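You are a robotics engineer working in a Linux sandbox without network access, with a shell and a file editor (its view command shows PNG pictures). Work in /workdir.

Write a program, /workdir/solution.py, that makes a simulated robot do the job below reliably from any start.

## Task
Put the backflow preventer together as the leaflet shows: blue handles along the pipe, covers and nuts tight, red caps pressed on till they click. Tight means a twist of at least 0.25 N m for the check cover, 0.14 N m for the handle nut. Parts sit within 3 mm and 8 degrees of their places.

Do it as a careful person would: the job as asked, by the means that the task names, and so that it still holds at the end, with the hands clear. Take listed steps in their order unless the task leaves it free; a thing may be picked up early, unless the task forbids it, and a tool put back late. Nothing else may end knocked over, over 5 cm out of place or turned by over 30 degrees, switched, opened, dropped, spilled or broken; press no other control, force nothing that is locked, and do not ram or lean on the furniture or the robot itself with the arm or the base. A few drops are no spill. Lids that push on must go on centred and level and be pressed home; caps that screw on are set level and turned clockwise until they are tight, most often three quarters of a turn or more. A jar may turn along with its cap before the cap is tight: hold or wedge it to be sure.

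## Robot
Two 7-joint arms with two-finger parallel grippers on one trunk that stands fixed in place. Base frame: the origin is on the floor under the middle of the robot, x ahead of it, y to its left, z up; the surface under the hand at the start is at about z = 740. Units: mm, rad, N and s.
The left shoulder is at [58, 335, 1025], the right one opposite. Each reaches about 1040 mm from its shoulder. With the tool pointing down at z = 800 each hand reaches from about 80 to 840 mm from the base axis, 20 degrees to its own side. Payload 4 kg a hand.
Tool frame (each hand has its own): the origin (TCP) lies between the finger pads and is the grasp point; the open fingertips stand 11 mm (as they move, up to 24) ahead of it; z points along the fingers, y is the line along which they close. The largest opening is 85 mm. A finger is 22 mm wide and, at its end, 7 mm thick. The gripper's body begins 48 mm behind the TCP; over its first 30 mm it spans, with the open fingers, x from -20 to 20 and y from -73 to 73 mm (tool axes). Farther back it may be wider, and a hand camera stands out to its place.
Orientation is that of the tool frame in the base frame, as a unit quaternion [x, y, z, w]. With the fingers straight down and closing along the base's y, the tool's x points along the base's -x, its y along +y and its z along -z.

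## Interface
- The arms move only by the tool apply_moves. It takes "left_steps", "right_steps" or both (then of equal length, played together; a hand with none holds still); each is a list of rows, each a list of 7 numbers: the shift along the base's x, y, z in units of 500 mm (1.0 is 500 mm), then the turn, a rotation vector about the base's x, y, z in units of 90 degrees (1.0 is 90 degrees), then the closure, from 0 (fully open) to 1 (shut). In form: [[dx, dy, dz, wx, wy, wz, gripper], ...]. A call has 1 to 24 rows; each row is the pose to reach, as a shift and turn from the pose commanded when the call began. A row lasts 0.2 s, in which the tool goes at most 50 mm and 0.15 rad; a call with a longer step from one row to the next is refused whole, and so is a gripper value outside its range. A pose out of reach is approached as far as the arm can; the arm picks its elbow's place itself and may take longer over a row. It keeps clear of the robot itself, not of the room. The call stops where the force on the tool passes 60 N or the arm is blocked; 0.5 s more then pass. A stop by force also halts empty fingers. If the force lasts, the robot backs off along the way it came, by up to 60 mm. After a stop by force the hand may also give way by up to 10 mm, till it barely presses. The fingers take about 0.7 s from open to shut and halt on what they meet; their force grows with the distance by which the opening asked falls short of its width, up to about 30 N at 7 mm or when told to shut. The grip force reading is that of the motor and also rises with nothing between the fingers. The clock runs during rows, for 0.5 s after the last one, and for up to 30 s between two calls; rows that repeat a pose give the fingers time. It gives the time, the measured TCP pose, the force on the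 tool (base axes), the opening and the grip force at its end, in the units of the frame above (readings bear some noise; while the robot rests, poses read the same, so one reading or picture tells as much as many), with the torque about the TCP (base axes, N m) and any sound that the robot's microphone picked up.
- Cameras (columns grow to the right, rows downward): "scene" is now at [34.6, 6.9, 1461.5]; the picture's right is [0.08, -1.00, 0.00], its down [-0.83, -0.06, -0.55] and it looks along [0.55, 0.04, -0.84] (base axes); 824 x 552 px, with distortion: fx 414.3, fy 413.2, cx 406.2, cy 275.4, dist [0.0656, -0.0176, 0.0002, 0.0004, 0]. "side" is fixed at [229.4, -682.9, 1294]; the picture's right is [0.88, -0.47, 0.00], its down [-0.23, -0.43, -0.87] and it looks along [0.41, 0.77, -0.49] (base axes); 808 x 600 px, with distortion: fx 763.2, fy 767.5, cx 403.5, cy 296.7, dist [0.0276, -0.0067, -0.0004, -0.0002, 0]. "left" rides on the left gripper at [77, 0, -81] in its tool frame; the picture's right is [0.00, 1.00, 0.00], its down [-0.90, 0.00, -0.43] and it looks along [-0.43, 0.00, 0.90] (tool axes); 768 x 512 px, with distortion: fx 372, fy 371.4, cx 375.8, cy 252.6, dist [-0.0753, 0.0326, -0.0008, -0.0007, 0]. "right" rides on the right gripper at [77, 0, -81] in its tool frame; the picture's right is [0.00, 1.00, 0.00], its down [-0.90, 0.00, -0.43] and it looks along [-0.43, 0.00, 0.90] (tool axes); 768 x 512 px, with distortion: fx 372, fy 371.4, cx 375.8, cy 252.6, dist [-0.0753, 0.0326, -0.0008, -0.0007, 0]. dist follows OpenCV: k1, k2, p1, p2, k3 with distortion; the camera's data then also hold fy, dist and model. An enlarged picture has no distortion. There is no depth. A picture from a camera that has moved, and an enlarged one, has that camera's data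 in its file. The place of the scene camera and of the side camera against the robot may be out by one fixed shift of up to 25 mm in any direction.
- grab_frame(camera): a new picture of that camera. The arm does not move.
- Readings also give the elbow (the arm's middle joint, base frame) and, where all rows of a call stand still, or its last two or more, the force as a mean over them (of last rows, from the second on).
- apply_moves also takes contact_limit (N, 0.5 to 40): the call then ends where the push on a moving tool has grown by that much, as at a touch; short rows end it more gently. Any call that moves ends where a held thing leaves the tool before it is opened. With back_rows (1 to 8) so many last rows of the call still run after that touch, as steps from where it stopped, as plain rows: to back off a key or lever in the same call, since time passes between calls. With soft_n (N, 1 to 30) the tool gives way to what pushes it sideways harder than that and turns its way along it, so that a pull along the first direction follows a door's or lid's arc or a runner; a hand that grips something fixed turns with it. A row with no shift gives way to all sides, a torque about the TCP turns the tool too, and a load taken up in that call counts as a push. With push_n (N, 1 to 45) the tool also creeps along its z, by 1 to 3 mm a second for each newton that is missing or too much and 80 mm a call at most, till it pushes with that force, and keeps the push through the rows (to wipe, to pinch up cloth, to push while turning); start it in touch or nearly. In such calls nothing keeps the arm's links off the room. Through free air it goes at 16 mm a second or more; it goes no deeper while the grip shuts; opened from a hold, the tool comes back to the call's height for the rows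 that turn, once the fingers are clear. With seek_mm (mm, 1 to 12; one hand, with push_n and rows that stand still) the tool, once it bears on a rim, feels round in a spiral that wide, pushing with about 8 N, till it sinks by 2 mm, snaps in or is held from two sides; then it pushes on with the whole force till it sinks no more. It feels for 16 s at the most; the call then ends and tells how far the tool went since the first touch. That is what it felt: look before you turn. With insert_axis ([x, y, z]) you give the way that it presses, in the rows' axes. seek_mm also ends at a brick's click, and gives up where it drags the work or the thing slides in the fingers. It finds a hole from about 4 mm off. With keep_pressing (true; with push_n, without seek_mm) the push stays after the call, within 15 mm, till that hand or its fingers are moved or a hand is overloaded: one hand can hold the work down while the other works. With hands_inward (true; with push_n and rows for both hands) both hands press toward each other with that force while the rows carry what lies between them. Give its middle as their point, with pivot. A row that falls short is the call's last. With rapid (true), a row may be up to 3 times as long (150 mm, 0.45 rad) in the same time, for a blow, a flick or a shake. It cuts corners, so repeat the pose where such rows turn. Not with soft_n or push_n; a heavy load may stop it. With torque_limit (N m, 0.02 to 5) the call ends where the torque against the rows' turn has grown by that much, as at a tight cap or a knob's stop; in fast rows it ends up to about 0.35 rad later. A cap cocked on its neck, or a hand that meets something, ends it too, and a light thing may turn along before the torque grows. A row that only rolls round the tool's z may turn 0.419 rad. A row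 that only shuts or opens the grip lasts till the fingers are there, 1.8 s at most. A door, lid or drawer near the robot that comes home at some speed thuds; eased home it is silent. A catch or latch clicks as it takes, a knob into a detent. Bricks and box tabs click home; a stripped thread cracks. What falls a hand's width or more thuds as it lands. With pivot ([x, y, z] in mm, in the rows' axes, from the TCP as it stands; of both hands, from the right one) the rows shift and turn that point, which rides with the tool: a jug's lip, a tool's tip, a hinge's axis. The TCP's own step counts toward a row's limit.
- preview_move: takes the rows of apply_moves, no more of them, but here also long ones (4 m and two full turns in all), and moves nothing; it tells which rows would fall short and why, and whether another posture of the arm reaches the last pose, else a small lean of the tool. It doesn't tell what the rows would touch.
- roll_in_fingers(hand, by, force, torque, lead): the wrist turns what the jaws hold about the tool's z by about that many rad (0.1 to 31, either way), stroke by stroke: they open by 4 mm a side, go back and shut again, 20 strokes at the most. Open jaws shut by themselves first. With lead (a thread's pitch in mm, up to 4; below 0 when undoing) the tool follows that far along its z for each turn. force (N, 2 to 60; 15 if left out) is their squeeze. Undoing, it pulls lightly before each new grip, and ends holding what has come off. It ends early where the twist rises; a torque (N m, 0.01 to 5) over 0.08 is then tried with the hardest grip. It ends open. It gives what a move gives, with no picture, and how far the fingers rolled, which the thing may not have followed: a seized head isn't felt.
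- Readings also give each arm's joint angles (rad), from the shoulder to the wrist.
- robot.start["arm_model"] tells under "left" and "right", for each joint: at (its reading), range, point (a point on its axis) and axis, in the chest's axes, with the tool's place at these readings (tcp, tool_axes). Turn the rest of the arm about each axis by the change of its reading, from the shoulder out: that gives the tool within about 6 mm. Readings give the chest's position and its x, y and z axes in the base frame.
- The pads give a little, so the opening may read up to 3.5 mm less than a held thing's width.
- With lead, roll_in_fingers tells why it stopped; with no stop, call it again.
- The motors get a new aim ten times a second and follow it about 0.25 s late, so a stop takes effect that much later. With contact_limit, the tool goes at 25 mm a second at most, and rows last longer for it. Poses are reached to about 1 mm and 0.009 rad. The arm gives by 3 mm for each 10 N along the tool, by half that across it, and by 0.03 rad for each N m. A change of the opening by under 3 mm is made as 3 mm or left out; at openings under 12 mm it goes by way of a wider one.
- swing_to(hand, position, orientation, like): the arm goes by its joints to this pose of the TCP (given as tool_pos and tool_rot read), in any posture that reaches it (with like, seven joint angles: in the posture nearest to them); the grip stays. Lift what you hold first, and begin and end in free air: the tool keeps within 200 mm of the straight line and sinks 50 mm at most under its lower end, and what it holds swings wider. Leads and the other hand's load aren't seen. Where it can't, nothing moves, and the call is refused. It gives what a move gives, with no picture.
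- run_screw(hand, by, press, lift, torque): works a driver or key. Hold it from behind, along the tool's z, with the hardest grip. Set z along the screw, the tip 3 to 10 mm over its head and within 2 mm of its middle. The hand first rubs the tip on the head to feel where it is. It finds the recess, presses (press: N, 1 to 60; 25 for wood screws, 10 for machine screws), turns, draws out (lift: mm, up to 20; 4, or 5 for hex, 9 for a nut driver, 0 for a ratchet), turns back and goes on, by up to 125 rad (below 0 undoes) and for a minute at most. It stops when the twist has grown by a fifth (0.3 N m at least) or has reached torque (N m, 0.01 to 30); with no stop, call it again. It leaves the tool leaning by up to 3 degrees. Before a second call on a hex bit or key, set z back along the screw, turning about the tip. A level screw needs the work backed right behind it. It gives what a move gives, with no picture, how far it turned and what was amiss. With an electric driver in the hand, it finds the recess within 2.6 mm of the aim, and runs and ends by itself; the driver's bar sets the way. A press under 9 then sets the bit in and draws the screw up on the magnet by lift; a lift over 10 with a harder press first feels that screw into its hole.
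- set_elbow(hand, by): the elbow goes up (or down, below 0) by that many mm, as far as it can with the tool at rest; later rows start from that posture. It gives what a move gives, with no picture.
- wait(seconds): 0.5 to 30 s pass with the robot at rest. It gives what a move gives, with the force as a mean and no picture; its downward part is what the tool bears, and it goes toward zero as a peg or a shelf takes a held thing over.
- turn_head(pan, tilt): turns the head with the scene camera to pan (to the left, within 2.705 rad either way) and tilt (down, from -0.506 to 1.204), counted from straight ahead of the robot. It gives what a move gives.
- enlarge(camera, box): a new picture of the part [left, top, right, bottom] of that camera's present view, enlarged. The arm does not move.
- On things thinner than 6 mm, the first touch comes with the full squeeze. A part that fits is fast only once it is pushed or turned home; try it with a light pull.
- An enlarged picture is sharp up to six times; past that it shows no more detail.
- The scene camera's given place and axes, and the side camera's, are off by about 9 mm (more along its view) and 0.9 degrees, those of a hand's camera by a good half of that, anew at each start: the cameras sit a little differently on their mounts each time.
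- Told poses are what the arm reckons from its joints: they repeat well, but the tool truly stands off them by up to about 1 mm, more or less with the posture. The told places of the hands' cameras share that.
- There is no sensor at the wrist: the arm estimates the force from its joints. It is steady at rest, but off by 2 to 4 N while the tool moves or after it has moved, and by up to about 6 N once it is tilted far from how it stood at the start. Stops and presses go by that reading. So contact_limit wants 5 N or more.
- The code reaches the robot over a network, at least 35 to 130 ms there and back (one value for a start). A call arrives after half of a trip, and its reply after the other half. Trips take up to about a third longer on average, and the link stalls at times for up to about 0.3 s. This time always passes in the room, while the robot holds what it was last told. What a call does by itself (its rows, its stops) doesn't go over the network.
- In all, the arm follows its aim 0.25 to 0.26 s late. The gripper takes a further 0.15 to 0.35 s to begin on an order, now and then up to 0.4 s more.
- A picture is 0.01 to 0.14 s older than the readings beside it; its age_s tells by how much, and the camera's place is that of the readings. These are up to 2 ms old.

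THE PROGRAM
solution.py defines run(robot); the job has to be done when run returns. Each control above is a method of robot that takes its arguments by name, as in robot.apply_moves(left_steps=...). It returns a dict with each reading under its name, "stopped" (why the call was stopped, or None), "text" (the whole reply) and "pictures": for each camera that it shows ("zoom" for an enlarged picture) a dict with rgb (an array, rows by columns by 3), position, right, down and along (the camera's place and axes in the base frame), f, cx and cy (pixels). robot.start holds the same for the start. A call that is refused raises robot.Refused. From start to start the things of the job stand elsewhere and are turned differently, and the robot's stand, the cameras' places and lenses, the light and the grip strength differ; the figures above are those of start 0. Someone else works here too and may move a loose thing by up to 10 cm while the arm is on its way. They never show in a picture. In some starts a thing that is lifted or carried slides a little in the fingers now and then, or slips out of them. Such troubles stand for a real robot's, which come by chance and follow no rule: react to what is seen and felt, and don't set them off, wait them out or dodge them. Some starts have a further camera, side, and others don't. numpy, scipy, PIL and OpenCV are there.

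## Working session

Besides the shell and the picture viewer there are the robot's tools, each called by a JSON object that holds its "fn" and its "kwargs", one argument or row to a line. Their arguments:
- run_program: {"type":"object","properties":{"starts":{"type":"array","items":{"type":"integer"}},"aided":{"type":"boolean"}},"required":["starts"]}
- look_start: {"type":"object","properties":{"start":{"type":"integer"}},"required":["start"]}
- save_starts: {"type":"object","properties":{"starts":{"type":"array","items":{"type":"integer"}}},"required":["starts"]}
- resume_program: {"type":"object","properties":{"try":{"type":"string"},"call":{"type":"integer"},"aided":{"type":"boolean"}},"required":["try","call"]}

Start 0 reads:
time: 0.0
left_tool_pos: [485.2, 244.1, 1076.6]
left_tool_rot: [0.0, 1.0, -0.001, -0.001]
left_wrist_force: [0.0, 0.0, 0.2]
left_torque: [0.01, 0.0, 0.0]
left_opening: 85.2
left_finger_force: 0.1
left_joint angles: [-0.344, 0.403, -0.826, 1.388, 0.293, 1.477, 2.674]
left_elbow: [209.1, 390.8, 1413.9]
right_tool_pos: [525.7, -138.7, 1030.5]
right_tool_rot: [-0.001, 1.0, 0.001, 0.0]
right_wrist_force: [0.0, 0.0, 0.1]
right_torque: [0.0, 0.0, 0.0]
right_opening: 85.2
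right_finger_force: 0.0
right_joint angles: [0.002, 0.569, -0.691, 1.262, 0.353, 1.429, 2.48]
right_elbow: [284.0, -336.1, 1380.9]
chest position: [0.1, -0.0, 1024.7]
chest axes: [[1.0, 0.0004, 0.0], [-0.0004, 1.0, 0.0], [0.0, 0.0, 1.0]]
head pan, tilt: [0.077, 0.993]
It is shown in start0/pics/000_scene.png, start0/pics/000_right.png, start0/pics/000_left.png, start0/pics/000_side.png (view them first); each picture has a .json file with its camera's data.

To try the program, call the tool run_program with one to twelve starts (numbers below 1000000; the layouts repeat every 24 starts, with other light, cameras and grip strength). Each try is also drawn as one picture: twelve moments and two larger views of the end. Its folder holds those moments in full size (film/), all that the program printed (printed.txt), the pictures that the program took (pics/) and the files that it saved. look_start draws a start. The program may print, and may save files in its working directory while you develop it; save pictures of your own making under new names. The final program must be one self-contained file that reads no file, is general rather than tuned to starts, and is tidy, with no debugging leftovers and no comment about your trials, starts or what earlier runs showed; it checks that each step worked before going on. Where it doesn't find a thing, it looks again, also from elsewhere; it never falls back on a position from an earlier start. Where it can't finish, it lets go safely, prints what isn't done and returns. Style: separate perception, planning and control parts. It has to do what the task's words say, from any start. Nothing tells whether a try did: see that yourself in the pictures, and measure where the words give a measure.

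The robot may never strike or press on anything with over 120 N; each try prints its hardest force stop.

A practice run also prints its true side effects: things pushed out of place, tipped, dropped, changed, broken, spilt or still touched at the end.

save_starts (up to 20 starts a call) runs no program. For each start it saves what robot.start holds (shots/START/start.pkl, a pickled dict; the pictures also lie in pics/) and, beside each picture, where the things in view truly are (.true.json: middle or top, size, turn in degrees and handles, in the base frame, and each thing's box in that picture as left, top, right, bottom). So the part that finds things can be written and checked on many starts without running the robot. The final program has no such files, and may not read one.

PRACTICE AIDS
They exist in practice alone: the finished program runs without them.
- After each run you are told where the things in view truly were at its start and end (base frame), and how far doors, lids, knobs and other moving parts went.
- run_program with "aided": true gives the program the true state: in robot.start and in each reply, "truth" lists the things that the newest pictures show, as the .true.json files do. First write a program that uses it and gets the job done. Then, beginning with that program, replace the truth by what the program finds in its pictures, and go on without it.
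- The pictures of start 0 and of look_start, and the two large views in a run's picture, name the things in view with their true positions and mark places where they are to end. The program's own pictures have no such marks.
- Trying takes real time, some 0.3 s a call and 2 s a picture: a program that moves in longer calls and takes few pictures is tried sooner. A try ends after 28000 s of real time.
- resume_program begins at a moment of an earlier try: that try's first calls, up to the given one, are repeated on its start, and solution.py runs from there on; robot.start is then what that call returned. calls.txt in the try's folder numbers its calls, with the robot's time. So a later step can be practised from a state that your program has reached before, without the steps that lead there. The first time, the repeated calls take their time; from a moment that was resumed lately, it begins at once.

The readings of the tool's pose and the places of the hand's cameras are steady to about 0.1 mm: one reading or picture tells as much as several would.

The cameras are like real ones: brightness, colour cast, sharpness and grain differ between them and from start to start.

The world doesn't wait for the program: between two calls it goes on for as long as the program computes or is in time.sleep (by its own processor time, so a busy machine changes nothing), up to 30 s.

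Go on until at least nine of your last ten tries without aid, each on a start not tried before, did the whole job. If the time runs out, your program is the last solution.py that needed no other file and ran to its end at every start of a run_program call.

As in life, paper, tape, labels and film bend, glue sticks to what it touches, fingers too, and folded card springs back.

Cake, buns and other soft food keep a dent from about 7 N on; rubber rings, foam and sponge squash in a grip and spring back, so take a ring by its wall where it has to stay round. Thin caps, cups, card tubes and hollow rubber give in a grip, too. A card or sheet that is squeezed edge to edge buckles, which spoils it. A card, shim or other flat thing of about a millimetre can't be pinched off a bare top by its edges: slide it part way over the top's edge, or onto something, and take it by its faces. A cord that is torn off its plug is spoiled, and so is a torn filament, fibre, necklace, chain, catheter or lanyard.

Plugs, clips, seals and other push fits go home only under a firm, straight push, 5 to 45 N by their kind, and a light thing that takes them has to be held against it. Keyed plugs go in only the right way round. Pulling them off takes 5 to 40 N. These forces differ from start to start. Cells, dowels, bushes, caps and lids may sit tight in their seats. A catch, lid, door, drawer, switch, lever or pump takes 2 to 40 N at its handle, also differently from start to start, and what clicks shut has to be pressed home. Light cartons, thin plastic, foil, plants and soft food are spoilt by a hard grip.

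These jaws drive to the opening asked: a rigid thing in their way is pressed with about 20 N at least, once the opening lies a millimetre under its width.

```bash
cd /workdir; ls -laR . | head -50; cat start0/pics/*.json; nproc; free -g; python3 -c "import cv2, scipy, numpy; print(cv2.__version__, scipy.__version__, numpy.__version__)"; pip list 2>/dev/null
```

```text
.:
total 16
drwxr-xr-x  4 agent agent 4096 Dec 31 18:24 .
drwxr-xr-x 22 root  root  4096 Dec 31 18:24 ..
drwxr-xr-x  2 agent agent 4096 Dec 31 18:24 pics
drwxr-xr-x  3 agent agent 4096 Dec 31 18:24 start0

./pics:
total 8
drwxr-xr-x 2 agent agent 4096 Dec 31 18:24 .
drwxr-xr-x 4 agent agent 4096 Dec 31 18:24 ..

./start0:
total 12
drwxr-xr-x 3 agent agent 4096 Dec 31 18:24 .
drwxr-xr-x 4 agent agent 4096 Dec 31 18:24 ..
drwxr-xr-x 2 agent agent 4096 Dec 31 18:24 pics

./start0/pics:
total 2344
drwxr-xr-x 2 agent agent   4096 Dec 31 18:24 .
drwxr-xr-x 3 agent agent   4096 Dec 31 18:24 ..
-rw-r--r-- 1 agent agent    275 Jan  1  1970 000_left.json
-rw-r--r-- 1 agent agent 466897 Jan  1  1970 000_left.png
-rw-r--r-- 1 agent agent    273 Jan  1  1970 000_right.json
-rw-r--r-- 1 agent agent 554216 Jan  1  1970 000_right.png
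-rw-r--r-- 1 agent agent    269 Jan  1  1970 000_scene.json
-rw-r--r-- 1 agent agent 592963 Jan  1  1970 000_scene.png
-rw-r--r-- 1 agent agent    277 Jan  1  1970 000_side.json
-rw-r--r-- 1 agent agent 755633 Jan  1  1970 000_side.png
{"position": [409.0, 244.0, 1158.2], "right": [0.0017, 1.0, -0.0032], "down": [0.9028, -0.0001, 0.4301], "along": [0.4301, -0.0036, -0.9028], "f": 372.0, "cx": 375.8, "cy": 252.6, "fy": 371.4, "dist": [-0.0753, 0.0326, -0.0008, -0.0007, 0], "model": "radial", "age_s": 0.114}{"position": [447.7, -137.9, 1110.5], "right": [-0.0005, 1.0, 0.0007], "down": [0.9022, 0.0002, 0.4315], "along": [0.4315, 0.0009, -0.9022], "f": 372.0, "cx": 375.8, "cy": 252.6, "fy": 371.4, "dist": [-0.0753, 0.0326, -0.0008, -0.0007, 0], "model": "radial", "age_s": 0.13}{"position": [34.6, 6.9, 1461.5], "right": [0.0764, -0.9971, 0.0], "down": [-0.8349, -0.064, -0.5466], "along": [0.545, 0.0417, -0.8374], "f": 414.3, "cx": 406.2, "cy": 275.4, "fy": 413.2, "dist": [0.0656, -0.0176, 0.0002, 0.0004, 0], "model": "radial", "age_s": 0.131}{"position": [229.4, -682.9, 1294.0], "right": [0.8832, -0.4689, 0.0], "down": [-0.2277, -0.4288, -0.8742], "along": [0.4099, 0.7722, -0.4855], "f": 763.2, "cx": 403.5, "cy": 296.7, "fy": 767.5, "dist": [0.0276, -0.0067, -0.0004, -0.0002, 0], "model": "radial", "age_s": 0.112}2
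               total        used        free      shared  buff/cache   available
Mem:               3           0           3           0           0           3
Swap:              0           0           0
4.12.0 1.16.1 2.3.5
```

View /workdir/start0/pics/000_scene.png

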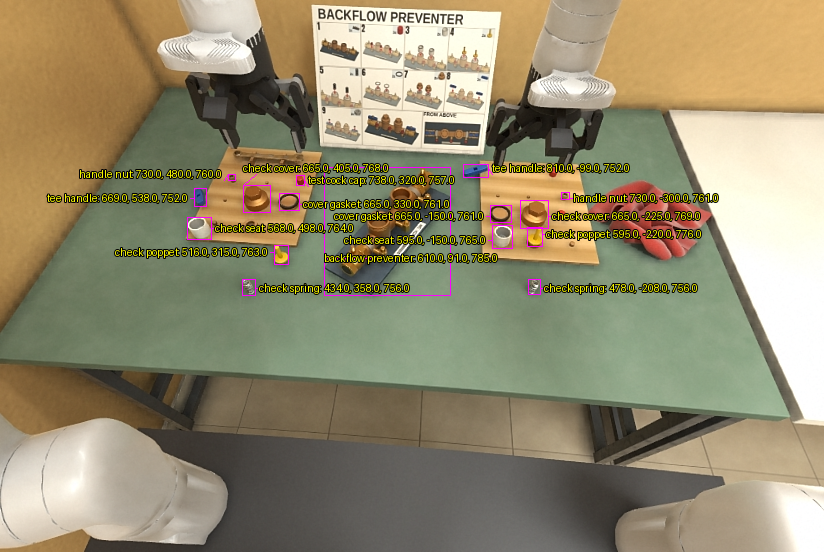

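View /workdir/start0/pics/000_right.png

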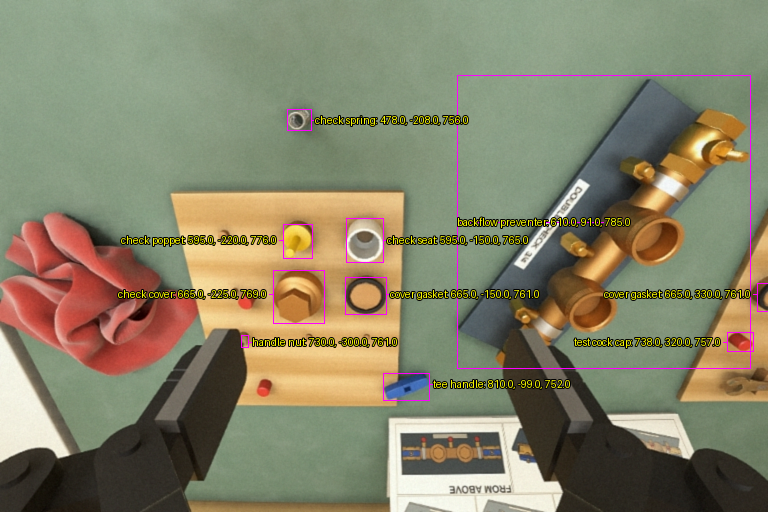

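View /workdir/start0/pics/000_left.png

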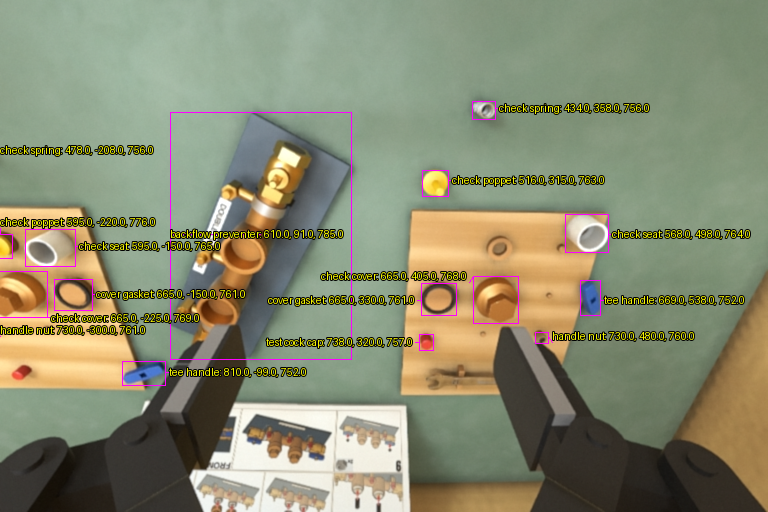

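View /workdir/start0/pics/000_side.png

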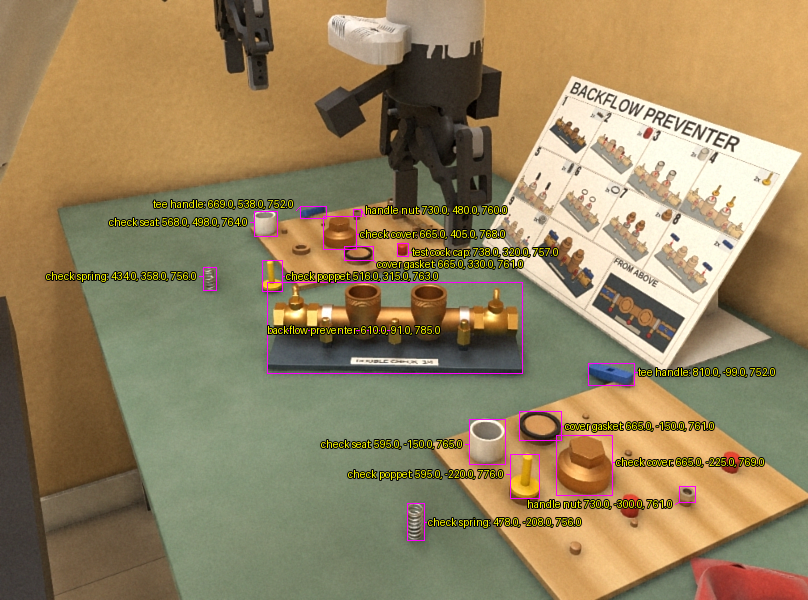

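{"fn": "save_starts", "kwargs": {
  "starts": [0,1,2,3,4,5,6,7,8,9,10,11,12,13,14,15,16,17,18,19]
}}

```text
shots/0: start.pkl, pics/000_scene.true.json, pics/000_right.true.json, pics/000_left.true.json, pics/000_side.true.json
shots/1: start.pkl, pics/000_scene.true.json, pics/000_right.true.json, pics/000_left.true.json, pics/000_side.true.json
shots/2: start.pkl, pics/000_scene.true.json, pics/000_right.true.json, pics/000_left.true.json, pics/000_side.true.json
shots/3: start.pkl, pics/000_scene.true.json, pics/000_right.true.json, pics/000_left.true.json, pics/000_side.true.json
shots/4: start.pkl, pics/000_scene.true.json, pics/000_right.true.json, pics/000_left.true.json, pics/000_side.true.json
shots/5: start.pkl, pics/000_scene.true.json, pics/000_right.true.json, pics/000_left.true.json, pics/000_side.true.json
shots/6: start.pkl, pics/000_scene.true.json, pics/000_right.true.json, pics/000_left.true.json, pics/000_side.true.json
shots/7: start.pkl, pics/000_scene.true.json, pics/000_right.true.json, pics/000_left.true.json, pics/000_side.true.json
shots/8: start.pkl, pics/000_scene.true.json, pics/000_right.true.json, pics/000_left.true.json, pics/000_side.true.json
shots/9: start.pkl, pics/000_scene.true.json, pics/000_right.true.json, pics/000_left.true.json, pics/000_side.true.json
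shots/10: start.pkl, pics/000_scene.true.json, pics/000_right.true.json, pics/000_left.true.json, pics/000_side.true.json
shots/11: start.pkl, pics/000_scene.true.json, pics/000_right.true.json, pics/000_left.true.json, pics/000_side.true.json
shots/12: start.pkl, pics/000_scene.true.json, pics/000_right.true.json, pics/000_left.true.json, pics/000_side.true.json
shots/13: start.pkl, pics/000_scene.true.json, pics/000_right.true.json, pics/000_left.true.json, pics/000_side.true.json
shots/14: start.pkl, pics/000_scene.true.json, pics/000_right.true.json, pics/000_left.true.json, pics/000_side.true.json
shots/15: start.pkl, pics/000_scene.true.json, pics/000_right.true.json, pics/000_left.true.json, pics/000_side.true.json
shots/16: start.pkl, pics/000_scene.true.json, pics/000_right.true.json, pics/000_left.true.json, pics/000_side.true.json
shots/17: start.pkl, pics/000_scene.true.json, pics/000_right.true.json, pics/000_left.true.json, pics/000_side.true.json
shots/18: start.pkl, pics/000_scene.true.json, pics/000_right.true.json, pics/000_left.true.json, pics/000_side.true.json
shots/19: start.pkl, pics/000_scene.true.json, pics/000_right.true.json, pics/000_left.true.json, pics/000_side.true.json
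```

{"fn": "save_starts", "kwargs": {
  "starts": [20,21,22,23]
}}

```text
shots/20: start.pkl, pics/000_scene.true.json, pics/000_right.true.json, pics/000_left.true.json, pics/000_side.true.json
shots/21: start.pkl, pics/000_scene.true.json, pics/000_right.true.json, pics/000_left.true.json, pics/000_side.true.json
shots/22: start.pkl, pics/000_scene.true.json, pics/000_right.true.json, pics/000_left.true.json, pics/000_side.true.json
shots/23: start.pkl, pics/000_scene.true.json, pics/000_right.true.json, pics/000_left.true.json, pics/000_side.true.json
```

```bash
cd /workdir; cat shots/0/pics/000_scene.true.json; echo; cat shots/0/pics/000_side.true.json | head -c 1500; echo; python3 -c "
import pickle
d=pickle.load(open('shots/0/start.pkl','rb'))
for k,v in d.items():
    if k=='pictures':
        for c,p in v.items(): print(c,{a:(b if a!='rgb' else b.shape) for a,b in p.items()})
    else: print(k,repr(v))
"
```

```text
{"time_s": 0.0, "things": [{"name": "backflow preventer", "centre": [610.0, 91.0, 785.0], "size": [320.0, 120.0, 89.0], "yaw": -29.0, "tilt": 0, "foot_top_z": [740.0, 829.0], "box": [324, 167, 450, 295]}, {"name": "check seat", "centre": [568.0, 498.0, 764.0], "size": [36.0, 36.0, 31.0], "yaw": 109.0, "tilt": 0, "foot_top_z": [749.0, 780.0], "box": [187, 217, 211, 239]}, {"name": "check poppet", "centre": [516.0, 315.0, 763.0], "size": [29.0, 29.0, 46.0], "yaw": 71.0, "tilt": 0, "foot_top_z": [740.0, 786.0], "box": [274, 245, 288, 264]}, {"name": "check spring", "centre": [434.0, 358.0, 756.0], "size": [16.0, 15.0, 33.0], "yaw": 89.0, "tilt": 0, "foot_top_z": [740.0, 773.0], "box": [242, 279, 255, 295]}, {"name": "cover gasket", "centre": [665.0, 330.0, 761.0], "size": [45.0, 45.0, 4.0], "yaw": -90.0, "tilt": 0, "foot_top_z": [759.0, 763.0], "box":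 [279, 193, 299, 210]}, {"name": "tee handle", "centre": [669.0, 538.0, 752.0], "size": [58.0, 18.0, 11.0], "yaw": -149.0, "tilt": 20, "foot_top_z": [739.0, 765.0], "box": [194, 188, 206, 206]}, {"name": "check seat", "centre": [595.0, -150.0, 765.0], "size": [36.0, 36.0, 31.0], "yaw": -90.0, "tilt": 0, "foot_top_z": [749.0, 780.0], "box": [492, 225, 512, 248]}, {"name": "check poppet", "centre": [595.0, -220.0, 776.0], "size": [29.0, 29.0, 46.0], "yaw": -90.0, "tilt": 0, "foot_top_z": [753.0, 799.0], "box": [527, 227, 542, 246]}, {"name": "check spring", "centre": [478.0, -208.0, 756.0], "size": [16.0, 15.0, 33.0], "yaw": -13.0, "tilt": 0, "foot_top_z": [740.0, 773.0], "box": [528, 279, 540, 294]}, {"name": "cover gasket", "centre": [665.0, -150.0, 761.0], "size": [45.0, 45.0, 4.0], "yaw": -90.0, "tilt": 0, "foot_top_z": [759.0, 763.0], "box": [490, 205, 511, 222]}, {"name": "tee handle", "centre": [810.0, -99.0, 752.0], "size": [58.0, 18.0, 11.0], "yaw": 104.0, "tilt": 13, "foot_top_z": [740.0, 764.0], "box": [463, 164, 488, 177]}, {"name": "check cover", "centre": [665.0, 405.0, 768.0], "size": [54.0, 54.0, 38.0], "yaw": -90.0, "tilt": 0, "foot_top_z": [749.0, 787.0], "box": [243, 185, 270, 212]}, {"name": "handle nut", "centre": [730.0, 480.0, 760.0], "size": [13.0, 15.0, 6.0], "yaw": -90.0, "tilt": 0, "foot_top_z": [757.0, 763.0], "box": [228, 174, 235, 180]}, {"name": "test cock cap", "centre": [738.0, 320.0, 757.0], "size": [17.0, 17.0, 16.0], "yaw": -106.0, "tilt": 0, "foot_top_z": [749.0, 765.0], "box": [296, 175, 304, 185]}, {"name": "check cover", "centre": [665.0, -225.0, 769.0], "size": [54.0, 54.0, 38.0], "yaw": -90.0, "tilt": 0, "foot_top_z": [749.0, 788.0], "box": [520, 200, 548, 228]}, {"name": "handle nut", "centre": [730.0, -300.0, 761.0], "size": [13.0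, 15.0, 6.0], "yaw": -90.0, "tilt": 0, "foot_top_z": [758.0, 764.0], "box": [561, 192, 569, 199]}]}
{"time_s": 0.0, "things": [{"name": "backflow preventer", "centre": [610.0, 91.0, 785.0], "size": [320.0, 120.0, 89.0], "yaw": -29.0, "tilt": 0, "foot_top_z": [740.0, 829.0], "box": [267, 282, 522, 373]}, {"name": "check seat", "centre": [568.0, 498.0, 764.0], "size": [36.0, 36.0, 31.0], "yaw": 109.0, "tilt": 0, "foot_top_z": [749.0, 780.0], "box": [254, 211, 277, 236]}, {"name": "check poppet", "centre": [516.0, 315.0, 763.0], "size": [29.0, 29.0, 46.0], "yaw": 71.0, "tilt": 0, "foot_top_z": [740.0, 786.0], "box": [262, 260, 282, 291]}, {"name": "check spring", "centre": [434.0, 358.0, 756.0], "size": [16.0, 15.0, 33.0], "yaw": 89.0, "tilt": 0, "foot_top_z": [740.0, 773.0], "box": [203, 267, 216, 290]}, {"name": "cover gasket", "centre": [665.0, 330.0, 761.0], "size": [45.0, 45.0, 4.0], "yaw": -90.0, "tilt": 0, "foot_top_z": [759.0, 763.0], "box": [344, 246, 373, 260]}, {"name": "tee handle", "centre": [669.0, 538.0, 752.0], "size": [58.0, 18.0, 11.0], "yaw": -149.0, "tilt": 20, "foot_top_z": [739.0, 765.0], "box": [300, 206, 326, 218]}, {"name": "check seat", "centre": [595.0, -150.0, 765.0], "size": [36.0, 36.0, 31.0], "yaw": -90.0, "tilt": 0, "foot_top_z": [749.0, 780.0], "box": [469, 419, 505, 464]}, {"name": "check poppet", "centre": [595.0, -220.0, 776.0], "size": [29.0, 29.0, 46.0], "yaw": -90.0, "tilt": 0, "foot_top_z": [753.0, 799.0], "box": [510, 454, 539, 498]}, {"name": "check spring", "centre": [478.0, -208.0, 756.0], "size": [16.0, 15.0, 33.0], "yaw": -13.0, "t
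stopped None
text 'time: 0.0\nleft_tool_pos: [485.2, 244.1, 1076.6]\nleft_tool_rot: [0.0, 1.0, -0.001, -0.001]\nleft_wrist_force: [0.0, 0.0, 0.2]\nleft_torque: [0.01, 0.0, 0.0]\nleft_opening: 85.2\nleft_finger_force: 0.1\nleft_joint angles: [-0.344, 0.403, -0.826, 1.388, 0.293, 1.477, 2.674]\nleft_elbow: [209.1, 390.8, 1413.9]\nright_tool_pos: [525.7, -138.7, 1030.5]\nright_tool_rot: [-0.001, 1.0, 0.001, 0.0]\nright_wrist_force: [0.0, 0.0, 0.1]\nright_torque: [0.0, 0.0, 0.0]\nright_opening: 85.2\nright_finger_force: 0.0\nright_joint angles: [0.002, 0.569, -0.691, 1.262, 0.353, 1.429, 2.48]\nright_elbow: [284.0, -336.1, 1380.9]\nchest position: [0.1, -0.0, 1024.7]\nchest axes: [[1.0, 0.0004, 0.0], [-0.0004, 1.0, 0.0], [0.0, 0.0, 1.0]]\nhead pan, tilt: [0.077, 0.993]'
time 0.0
left_tool_pos [485.2, 244.1, 1076.6]
left_tool_rot [0.0, 1.0, -0.001, -0.001]
left_wrist_force [0.0, 0.0, 0.2]
left_torque [0.01, 0.0, 0.0]
left_opening 85.2
left_finger_force 0.1
left_joint angles [-0.344, 0.403, -0.826, 1.388, 0.293, 1.477, 2.674]
left_elbow [209.1, 390.8, 1413.9]
right_tool_pos [525.7, -138.7, 1030.5]
right_tool_rot [-0.001, 1.0, 0.001, 0.0]
right_wrist_force [0.0, 0.0, 0.1]
right_torque [0.0, 0.0, 0.0]
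right_opening 85.2
right_finger_force 0.0
right_joint angles [0.002, 0.569, -0.691, 1.262, 0.353, 1.429, 2.48]
right_elbow [284.0, -336.1, 1380.9]
chest position [0.1, -0.0, 1024.7]
chest axes [[1.0, 0.0004, 0.0], [-0.0004, 1.0, 0.0], [0.0, 0.0, 1.0]]
head pan, tilt [0.077, 0.993]
scene {'position': array([  34.6,    6.9, 1461.5]), 'right': array([ 0.0764, -0.9971,  0.    ]), 'down': array([-0.8349, -0.064 , -0.5466]), 'along': array([ 0.545 ,  0.0417, -0.8374]), 'f': 414.3, 'cx': 406.2, 'cy': 275.4, 'fy': 413.2, 'dist': array([ 0.0656, -0.0176,  0.0002,  0.0004,  0.    ]), 'model': 'radial', 'age_s': 0.131, 'rgb': (552, 824, 3)}
right {'position': array([ 447.7, -137.9, 1110.5]), 'right': array([-5.e-04,  1.e+00,  7.e-04]), 'down': array([9.022e-01, 2.000e-04, 4.315e-01]), 'along': array([ 4.315e-01,  9.000e-04, -9.022e-01]), 'f': 372.0, 'cx': 375.8, 'cy': 252.6, 'fy': 371.4, 'dist': array([-0.0753,  0.0326, -0.0008, -0.0007,  0.    ]), 'model': 'radial', 'age_s': 0.13, 'rgb': (512, 768, 3)}
left {'position': array([ 409. ,  244. , 1158.2]), 'right': array([ 0.0017,  1.    , -0.0032]), 'down': array([ 9.028e-01, -1.000e-04,  4.301e-01]), 'along': array([ 0.4301, -0.0036, -0.9028]), 'f': 372.0, 'cx': 375.8, 'cy': 252.6, 'fy': 371.4, 'dist': array([-0.0753,  0.0326, -0.0008, -0.0007,  0.    ]), 'model': 'radial', 'age_s': 0.114, 'rgb': (512, 768, 3)}
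side {'position': array([ 229.4, -682.9, 1294. ]), 'right': array([ 0.8832, -0.4689,  0.    ]), 'down': array([-0.2277, -0.4288, -0.8742]), 'along': array([ 0.4099,  0.7722, -0.4855]), 'f': 763.2, 'cx': 403.5, 'cy': 296.7, 'fy': 767.5, 'dist': array([ 0.0276, -0.0067, -0.0004, -0.0002,  0.    ]), 'model': 'radial', 'age_s': 0.112, 'rgb': (600, 808, 3)}
arm_model {'left': {'at': [-0.34366, 0.40387, -0.82502, 1.38684, 0.29252, 1.47725, 2.67454], 'range': [[-3.05433, 3.05433], [-2.19911, 2.19911], [-3.05433, 3.05433], [0.03491, 2.53073], [-3.05433, 3.05433], [-2.04204, 2.04204], [-3.05433, 3.05433]], 'point': [[60.0, 330.0, -128.4], [58.2, 335.1, 0.0], [133.9, 368.9, 193.5], [209.1, 391.3, 388.7], [391.7, 292.1, 371.0], [485.8, 244.4, 361.1], [485.5, 244.1, 193.6]], 'axis': [[0.0, 0.0, -1.0], [-0.3369, 0.9415, 0.0], [0.37, 0.1324, 0.9195], [0.4074, 0.8664, -0.2887], [0.8886, -0.449, -0.0939], [0.4509, 0.8926, -0.0016], [-0.0011, -0.0012, -1.0]], 'slides': [False, False, False, False, False, False, False], 'tcp': [485.3, 243.9, 51.6], 'tool_axes': [[-1.0, 0.0007, 0.0011], [0.0007, 1.0, -0.0012], [-0.0011, -0.0012, -1.0]]}, 'right': {'at': [0.00227, 0.56933, -0.69167, 1.26117, 0.35308, 1.42925, 2.48046], 'range': [[-3.05433, 3.05433], [-2.19911, 2.19911], [-3.05433, 3.05433], [0.03491, 2.53073], [-3.05433, 3.05433], [-2.04204, 2.04204], [-3.05433, 3.05433]], 'point': [[60.0, -330.0, -128.4], [60.0, -335.4, 0.0], [173.4, -341.5, 177.2], [283.4, -336.3, 356.6], [442.7, -204.5, 329.8], [525.3, -139.8, 315.1], [525.3, -139.2, 147.6]], 'axis': [[0.0, 0.0, 1.0], [-0.0022, 1.0, 0.0], [-0.5391, -0.0012, -0.8422], [-0.5389, 0.769, 0.3438], [-0.7807, -0.6092, 0.1389], [-0.615, 0.7885, 0.0015], [-0.0007, -0.0025, 1.0]], 'slides': [False, False, False, False, False, False, False], 'tcp':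 [525.4, -138.9, 5.6], 'tool_axes': [[-1.0, -0.0013, -0.0007], [-0.0013, 1.0, 0.0025], [0.0007, 0.0025, -1.0]]}}
```

```bash
cd /workdir; cat > solution.py <<'EOF'
def run(robot):
    r = robot.enlarge(camera="scene", box=[305, 0, 510, 160])
    print(r["text"])
    print({k:v for k,v in r["pictures"]["zoom"].items() if k!='rgb'}, r["pictures"]["zoom"]["rgb"].shape)
    r = robot.enlarge(camera="scene", box=[310, 15, 410, 90])
    r = robot.enlarge(camera="scene", box=[400, 15, 505, 95])
    r = robot.enlarge(camera="scene", box=[310, 60, 410, 150])
    r = robot.enlarge(camera="scene", box=[400, 65, 505, 160])
    r = robot.enlarge(camera="scene", box=[315, 160, 460, 300])
    r = robot.enlarge(camera="side", box=[260, 270, 400, 380])
    r = robot.enlarge(camera="side", box=[390, 270, 530, 380])
    r = robot.enlarge(camera="side", box=[450, 380, 720, 560])
    r = robot.enlarge(camera="side", box=[240, 180, 440, 300])
    print(dir(robot))
EOF
python3 - <<'EOF'
import json,glob
for s in range(24):
    things={}
    for f in glob.glob(f'/workdir/shots/{s}/pics/*.true.json'):
        for t in json.load(open(f))['things']:
            things[(t['name'],tuple(t['centre']))]=t
    print('---',s)
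    for k in sorted(things):
        t=things[k]; print('  ',t['name'],t['centre'],t['size'],t['yaw'],t['tilt'],t['foot_top_z'], {a:b for a,b in t.items() if a not in ('name','centre','size','yaw','tilt','foot_top_z','box')} or '')
    if s>3: break
EOF
```

```text
--- 0
   backflow preventer [610.0, 91.0, 785.0] [320.0, 120.0, 89.0] -29.0 0 [740.0, 829.0] 
   check cover [665.0, -225.0, 769.0] [54.0, 54.0, 38.0] -90.0 0 [749.0, 788.0] 
   check cover [665.0, 405.0, 768.0] [54.0, 54.0, 38.0] -90.0 0 [749.0, 787.0] 
   check poppet [516.0, 315.0, 763.0] [29.0, 29.0, 46.0] 71.0 0 [740.0, 786.0] 
   check poppet [595.0, -220.0, 776.0] [29.0, 29.0, 46.0] -90.0 0 [753.0, 799.0] 
   check seat [568.0, 498.0, 764.0] [36.0, 36.0, 31.0] 109.0 0 [749.0, 780.0] 
   check seat [595.0, -150.0, 765.0] [36.0, 36.0, 31.0] -90.0 0 [749.0, 780.0] 
   check spring [434.0, 358.0, 756.0] [16.0, 15.0, 33.0] 89.0 0 [740.0, 773.0] 
   check spring [478.0, -208.0, 756.0] [16.0, 15.0, 33.0] -13.0 0 [740.0, 773.0] 
   cover gasket [665.0, -150.0, 761.0] [45.0, 45.0, 4.0] -90.0 0 [759.0, 763.0] 
   cover gasket [665.0, 330.0, 761.0] [45.0, 45.0, 4.0] -90.0 0 [759.0, 763.0] 
   handle nut [730.0, -300.0, 761.0] [13.0, 15.0, 6.0] -90.0 0 [758.0, 764.0] 
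   handle nut [730.0, 480.0, 760.0] [13.0, 15.0, 6.0] -90.0 0 [757.0, 763.0] 
   tee handle [669.0, 538.0, 752.0] [58.0, 18.0, 11.0] -149.0 20 [739.0, 765.0] 
   tee handle [810.0, -99.0, 752.0] [58.0, 18.0, 11.0] 104.0 13 [740.0, 764.0] 
   test cock cap [738.0, 320.0, 757.0] [17.0, 17.0, 16.0] -106.0 0 [749.0, 765.0] 
--- 1
   backflow preventer [551.0, 56.0, 785.0] [320.0, 120.0, 89.0] -20.0 0 [740.0, 829.0] 
   check cover [615.0, -275.0, 769.0] [54.0, 54.0, 38.0] -90.0 0 [749.0, 788.0] 
   check cover [622.0, 362.0, 768.0] [54.0, 54.0, 38.0] -91.0 0 [749.0, 787.0] 
   check poppet [545.0, -270.0, 776.0] [29.0, 29.0, 46.0] -90.0 0 [753.0, 799.0] 
   check poppet [580.0, 430.0, 772.0] [29.0, 29.0, 46.0] -175.0 0 [749.0, 795.0] 
   check seat [396.0, 406.0, 755.0] [36.0, 36.0, 31.0] 119.0 0 [740.0, 771.0] 
   check seat [545.0, -200.0, 765.0] [36.0, 36.0, 31.0] -90.0 0 [749.0, 780.0] 
   check spring [335.0, -210.0, 756.0] [16.0, 15.0, 33.0] 142.0 0 [740.0, 773.0] 
   check spring [394.0, 234.0, 756.0] [16.0, 15.0, 33.0] 176.0 0 [740.0, 773.0] 
   cover gasket [615.0, -200.0, 761.0] [45.0, 45.0, 4.0] -90.0 0 [759.0, 763.0] 
   cover gasket [621.0, 287.0, 761.0] [45.0, 45.0, 4.0] -91.0 0 [759.0, 763.0] 
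   handle nut [680.0, -350.0, 761.0] [13.0, 15.0, 6.0] -90.0 0 [758.0, 764.0] 
   handle nut [689.0, 435.0, 760.0] [13.0, 15.0, 6.0] -91.0 0 [757.0, 763.0] 
   tee handle [624.0, 437.0, 754.0] [58.0, 18.0, 11.0] -91.0 0 [749.0, 760.0] 
   tee handle [730.0, -177.0, 755.0] [58.0, 18.0, 11.0] 100.0 0 [749.0, 760.0] 
   test cock cap [707.0, 480.0, 757.0] [17.0, 17.0, 16.0] -104.0 0 [749.0, 765.0] 
--- 2
   backflow preventer [643.0, 199.0, 785.0] [320.0, 120.0, 89.0] 151.0 0 [740.0, 829.0] 
   check cover [614.0, 496.0, 768.0] [54.0, 54.0, 38.0] -91.0 0 [749.0, 787.0] 
   check cover [648.0, -130.0, 769.0] [54.0, 54.0, 38.0] 12.0 0 [749.0, 788.0] 
   check poppet [435.0, 570.0, 750.0] [29.0, 29.0, 46.0] 77.0 105 [725.0, 775.0] 
   check poppet [546.0, -68.0, 772.0] [29.0, 29.0, 46.0] 68.0 0 [749.0, 795.0] 
   check seat [483.0, 434.0, 760.0] [36.0, 36.0, 31.0] 169.0 19 [739.0, 782.0] 
   check seat [534.0, 7.0, 760.0] [36.0, 36.0, 31.0] -47.0 18 [737.0, 782.0] 
   check spring [430.0, -8.0, 756.0] [16.0, 15.0, 33.0] -77.0 0 [740.0, 773.0] 
   check spring [575.0, 643.0, 756.0] [16.0, 15.0, 33.0] -81.0 0 [740.0, 773.0] 
   cover gasket [613.0, 421.0, 761.0] [45.0, 45.0, 4.0] -91.0 0 [759.0, 763.0] 
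   cover gasket [615.0, -50.0, 761.0] [45.0, 45.0, 4.0] -90.0 0 [759.0, 763.0] 
   handle nut [680.0, -200.0, 761.0] [13.0, 15.0, 6.0] -90.0 0 [758.0, 764.0] 
   handle nut [681.0, 570.0, 760.0] [13.0, 15.0, 6.0] -91.0 0 [757.0, 763.0] 
   tee handle [616.0, 571.0, 754.0] [58.0, 18.0, 11.0] -91.0 0 [749.0, 760.0] 
   tee handle [735.0, -117.0, 755.0] [58.0, 18.0, 11.0] -139.0 0 [749.0, 760.0] 
   test cock cap [670.0, 529.0, 757.0] [17.0, 17.0, 16.0] 36.0 0 [749.0, 765.0] 
--- 3
   backflow preventer [615.0, 162.0, 785.0] [320.0, 120.0, 89.0] 5.0 0 [740.0, 829.0] 
   check cover [665.0, -175.0, 769.0] [54.0, 54.0, 38.0] -90.0 0 [749.0, 788.0] 
   check cover [669.0, 483.0, 768.0] [54.0, 54.0, 38.0] -90.0 0 [749.0, 787.0] 
   check poppet [503.0, 499.0, 750.0] [29.0, 29.0, 46.0] -103.0 105 [725.0, 775.0] 
   check poppet [568.0, -184.0, 772.0] [29.0, 29.0, 46.0] 22.0 0 [749.0, 795.0] 
   check seat [448.0, 352.0, 755.0] [36.0, 36.0, 31.0] 137.0 0 [740.0, 771.0] 
   check seat [595.0, -100.0, 765.0] [36.0, 36.0, 31.0] -90.0 0 [749.0, 780.0] 
   check spring [484.0, -67.0, 756.0] [16.0, 15.0, 33.0] 81.0 0 [740.0, 773.0] 
   check spring [559.0, 549.0, 765.0] [16.0, 15.0, 33.0] 46.0 0 [749.0, 782.0] 
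   cover gasket [665.0, -100.0, 761.0] [45.0, 45.0, 4.0] -90.0 0 [759.0, 763.0] 
   cover gasket [669.0, 408.0, 761.0] [45.0, 45.0, 4.0] -90.0 0 [759.0, 763.0] 
   handle nut [730.0, -250.0, 761.0] [13.0, 15.0, 6.0] -90.0 0 [758.0, 764.0] 
   handle nut [734.0, 558.0, 760.0] [13.0, 15.0, 6.0] -90.0 0 [757.0, 763.0] 
   tee handle [665.0, -250.0, 755.0] [58.0, 18.0, 11.0] -90.0 0 [750.0, 761.0] 
   tee handle [669.0, 558.0, 754.0] [58.0, 18.0, 11.0] -90.0 0 [749.0, 760.0] 
   test cock cap [710.0, 332.0, 748.0] [17.0, 17.0, 16.0] 86.0 0 [740.0, 756.0] 
--- 4
   backflow preventer [635.0, 207.0, 785.0] [320.0, 120.0, 89.0] 4.0 0 [740.0, 829.0] 
   check cover [598.0, -210.0, 769.0] [54.0, 54.0, 38.0] 29.0 0 [749.0, 788.0] 
   check cover [625.0, 483.0, 768.0] [54.0, 54.0, 38.0] -160.0 0 [749.0, 787.0] 
   check poppet [457.0, 382.0, 763.0] [29.0, 29.0, 46.0] -54.0 0 [740.0, 786.0] 
   check poppet [530.0, -7.0, 750.0] [29.0, 29.0, 46.0] 48.0 105 [728.0, 772.0] 
   check seat [519.0, 423.0, 764.0] [36.0, 36.0, 31.0] 44.0 0 [749.0, 780.0] 
   check seat [545.0, -100.0, 765.0] [36.0, 36.0, 31.0] -90.0 0 [749.0, 780.0] 
   check spring [463.0, -143.0, 756.0] [16.0, 15.0, 33.0] 121.0 0 [740.0, 773.0] 
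   check spring [498.0, 317.0, 747.0] [16.0, 15.0, 33.0] -5.0 90 [738.0, 757.0] 
   cover gasket [615.0, -100.0, 761.0] [45.0, 45.0, 4.0] -90.0 0 [759.0, 763.0] 
   cover gasket [615.0, 380.0, 761.0] [45.0, 45.0, 4.0] -90.0 0 [759.0, 763.0] 
   handle nut [680.0, -250.0, 761.0] [13.0, 15.0, 6.0] -90.0 0 [758.0, 764.0] 
   handle nut [680.0, 530.0, 760.0] [13.0, 15.0, 6.0] -90.0 0 [757.0, 763.0] 
   tee handle [674.0, 603.0, 749.0] [58.0, 18.0, 11.0] 1.0 90 [740.0, 758.0] 
   tee handle [682.0, -128.0, 755.0] [58.0, 18.0, 11.0] 129.0 0 [749.0, 760.0] 
   test cock cap [709.0, 444.0, 757.0] [17.0, 17.0, 16.0] -110.0 0 [749.0, 765.0] 
```

{"fn": "run_program", "kwargs": {
  "starts": [0]
}}

```text
start 0: the program ran to its end; ended at 1 s after 10 calls; force stops 0; side effects: none; picture: runs/003_start0/film.png
truly, at the start (base frame, mm): backflow preventer middle [610.0, 91.0, 785.0], turned -29.0 degrees; check seat middle [568.0, 498.0, 764.0], turned 109.0 degrees; check poppet middle [516.0, 315.0, 763.0], turned 71.0 degrees; check spring middle [434.0, 358.0, 756.0], turned 89.0 degrees; cover gasket middle [665.0, 330.0, 761.0], turned -90.0 degrees; tee handle middle [669.0, 538.0, 752.0], turned -149.0 degrees; check seat middle [595.0, -150.0, 765.0], turned -90.0 degrees; check poppet middle [595.0, -220.0, 776.0], turned -90.0 degrees; check spring middle [478.0, -208.0, 756.0], turned -13.0 degrees; cover gasket middle [665.0, -150.0, 761.0], turned -90.0 degrees; tee handle middle [810.0, -99.0, 752.0], turned 104.0 degrees; check cover middle [665.0, 405.0, 768.0], turned -90.0 degrees; handle nut middle [730.0, 480.0, 760.0], turned -90.0 degrees; test cock cap middle [738.0, 320.0, 757.0], turned -106.0 degrees; check cover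 middle [665.0, -225.0, 769.0], turned -90.0 degrees; handle nut middle [730.0, -300.0, 761.0], turned -90.0 degrees
truly, at the end (base frame, mm): backflow preventer middle [610.0, 91.0, 785.0], turned -29.0 degrees; check seat middle [568.0, 498.0, 764.0], turned 109.0 degrees; check poppet middle [516.0, 315.0, 763.0], turned 71.0 degrees; check spring middle [434.0, 358.0, 756.0], turned 89.0 degrees; cover gasket middle [665.0, 330.0, 761.0], turned -90.0 degrees; tee handle middle [669.0, 538.0, 752.0], turned -149.0 degrees; check seat middle [595.0, -150.0, 765.0], turned -90.0 degrees; check poppet middle [595.0, -220.0, 776.0], turned -90.0 degrees; check spring middle [478.0, -208.0, 756.0], turned -13.0 degrees; cover gasket middle [665.0, -150.0, 761.0], turned -90.0 degrees; tee handle middle [810.0, -99.0, 752.0], turned 104.0 degrees; check cover middle [665.0, 405.0, 768.0], turned -90.0 degrees; handle nut middle [730.0, 480.0, 760.0], turned -90.0 degrees; test cock cap middle [738.0, 320.0, 757.0], turned -106.0 degrees; check cover middle [665.0, -225.0, 769.0], turned -90.0 degrees; handle nut middle [730.0, -300.0, 761.0], turned -90.0 degrees
3.55 times; it has an f, cx and cy of its own
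{'position': array([  34.6,    6.9, 1461.5]), 'right': array([ 0.076 , -0.9971,  0.    ]), 'down': array([-0.835 , -0.0636, -0.5466]), 'along': array([ 0.545 ,  0.0415, -0.8374]), 'f': 1469.6, 'cx': 407.5, 'cy': 956.2, 'age_s': 0.121} (549, 824, 3)
['Refused', '__class__', '__copy__', '__deepcopy__', '__delattr__', '__dict__', '__dir__', '__doc__', '__eq__', '__firstlineno__', '__format__', '__ge__', '__getattr__', '__getattribute__', '__getstate__', '__gt__', '__hash__', '__init__', '__init_subclass__', '__le__', '__lt__', '__module__', '__ne__', '__new__', '__reduce__', '__reduce_ex__', '__repr__', '__setattr__', '__sizeof__', '__static_attributes__', '__str__', '__subclasshook__', '__weakref__', '_answer', '_n', 'start']
```

```bash
cd /workdir; ls -R runs | head -60; cat runs/003_start0/calls.txt
```

```text
runs:
003_start0

runs/003_start0:
calls.txt
film
film.png
pics
printed.txt
solution.py

runs/003_start0/film:
00_0s.png
01_0s.png
02_0s.png
03_0s.png
04_0s.png
05_0s.png
06_1s.png
07_1s.png
08_1s.png
09_1s.png
10_1s.png
11_1s.png

runs/003_start0/pics:
000_left.json
000_left.png
000_right.json
000_right.png
000_scene.json
000_scene.png
000_side.json
000_side.png
001_zoom.json
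001_zoom.png
002_zoom.json
002_zoom.png
003_zoom.json
003_zoom.png
004_zoom.json
004_zoom.png
005_zoom.json
005_zoom.png
006_zoom.json
006_zoom.png
007_zoom.json
007_zoom.png
008_zoom.json
008_zoom.png
009_zoom.json
009_zoom.png
010_zoom.json
010_zoom.png
1 0.1 s enlarge
2 0.2 s enlarge
3 0.3 s enlarge
4 0.4 s enlarge
5 0.5 s enlarge
6 0.6 s enlarge
7 0.7 s enlarge
8 0.8 s enlarge
9 0.9 s enlarge
10 1.0 s enlarge
```

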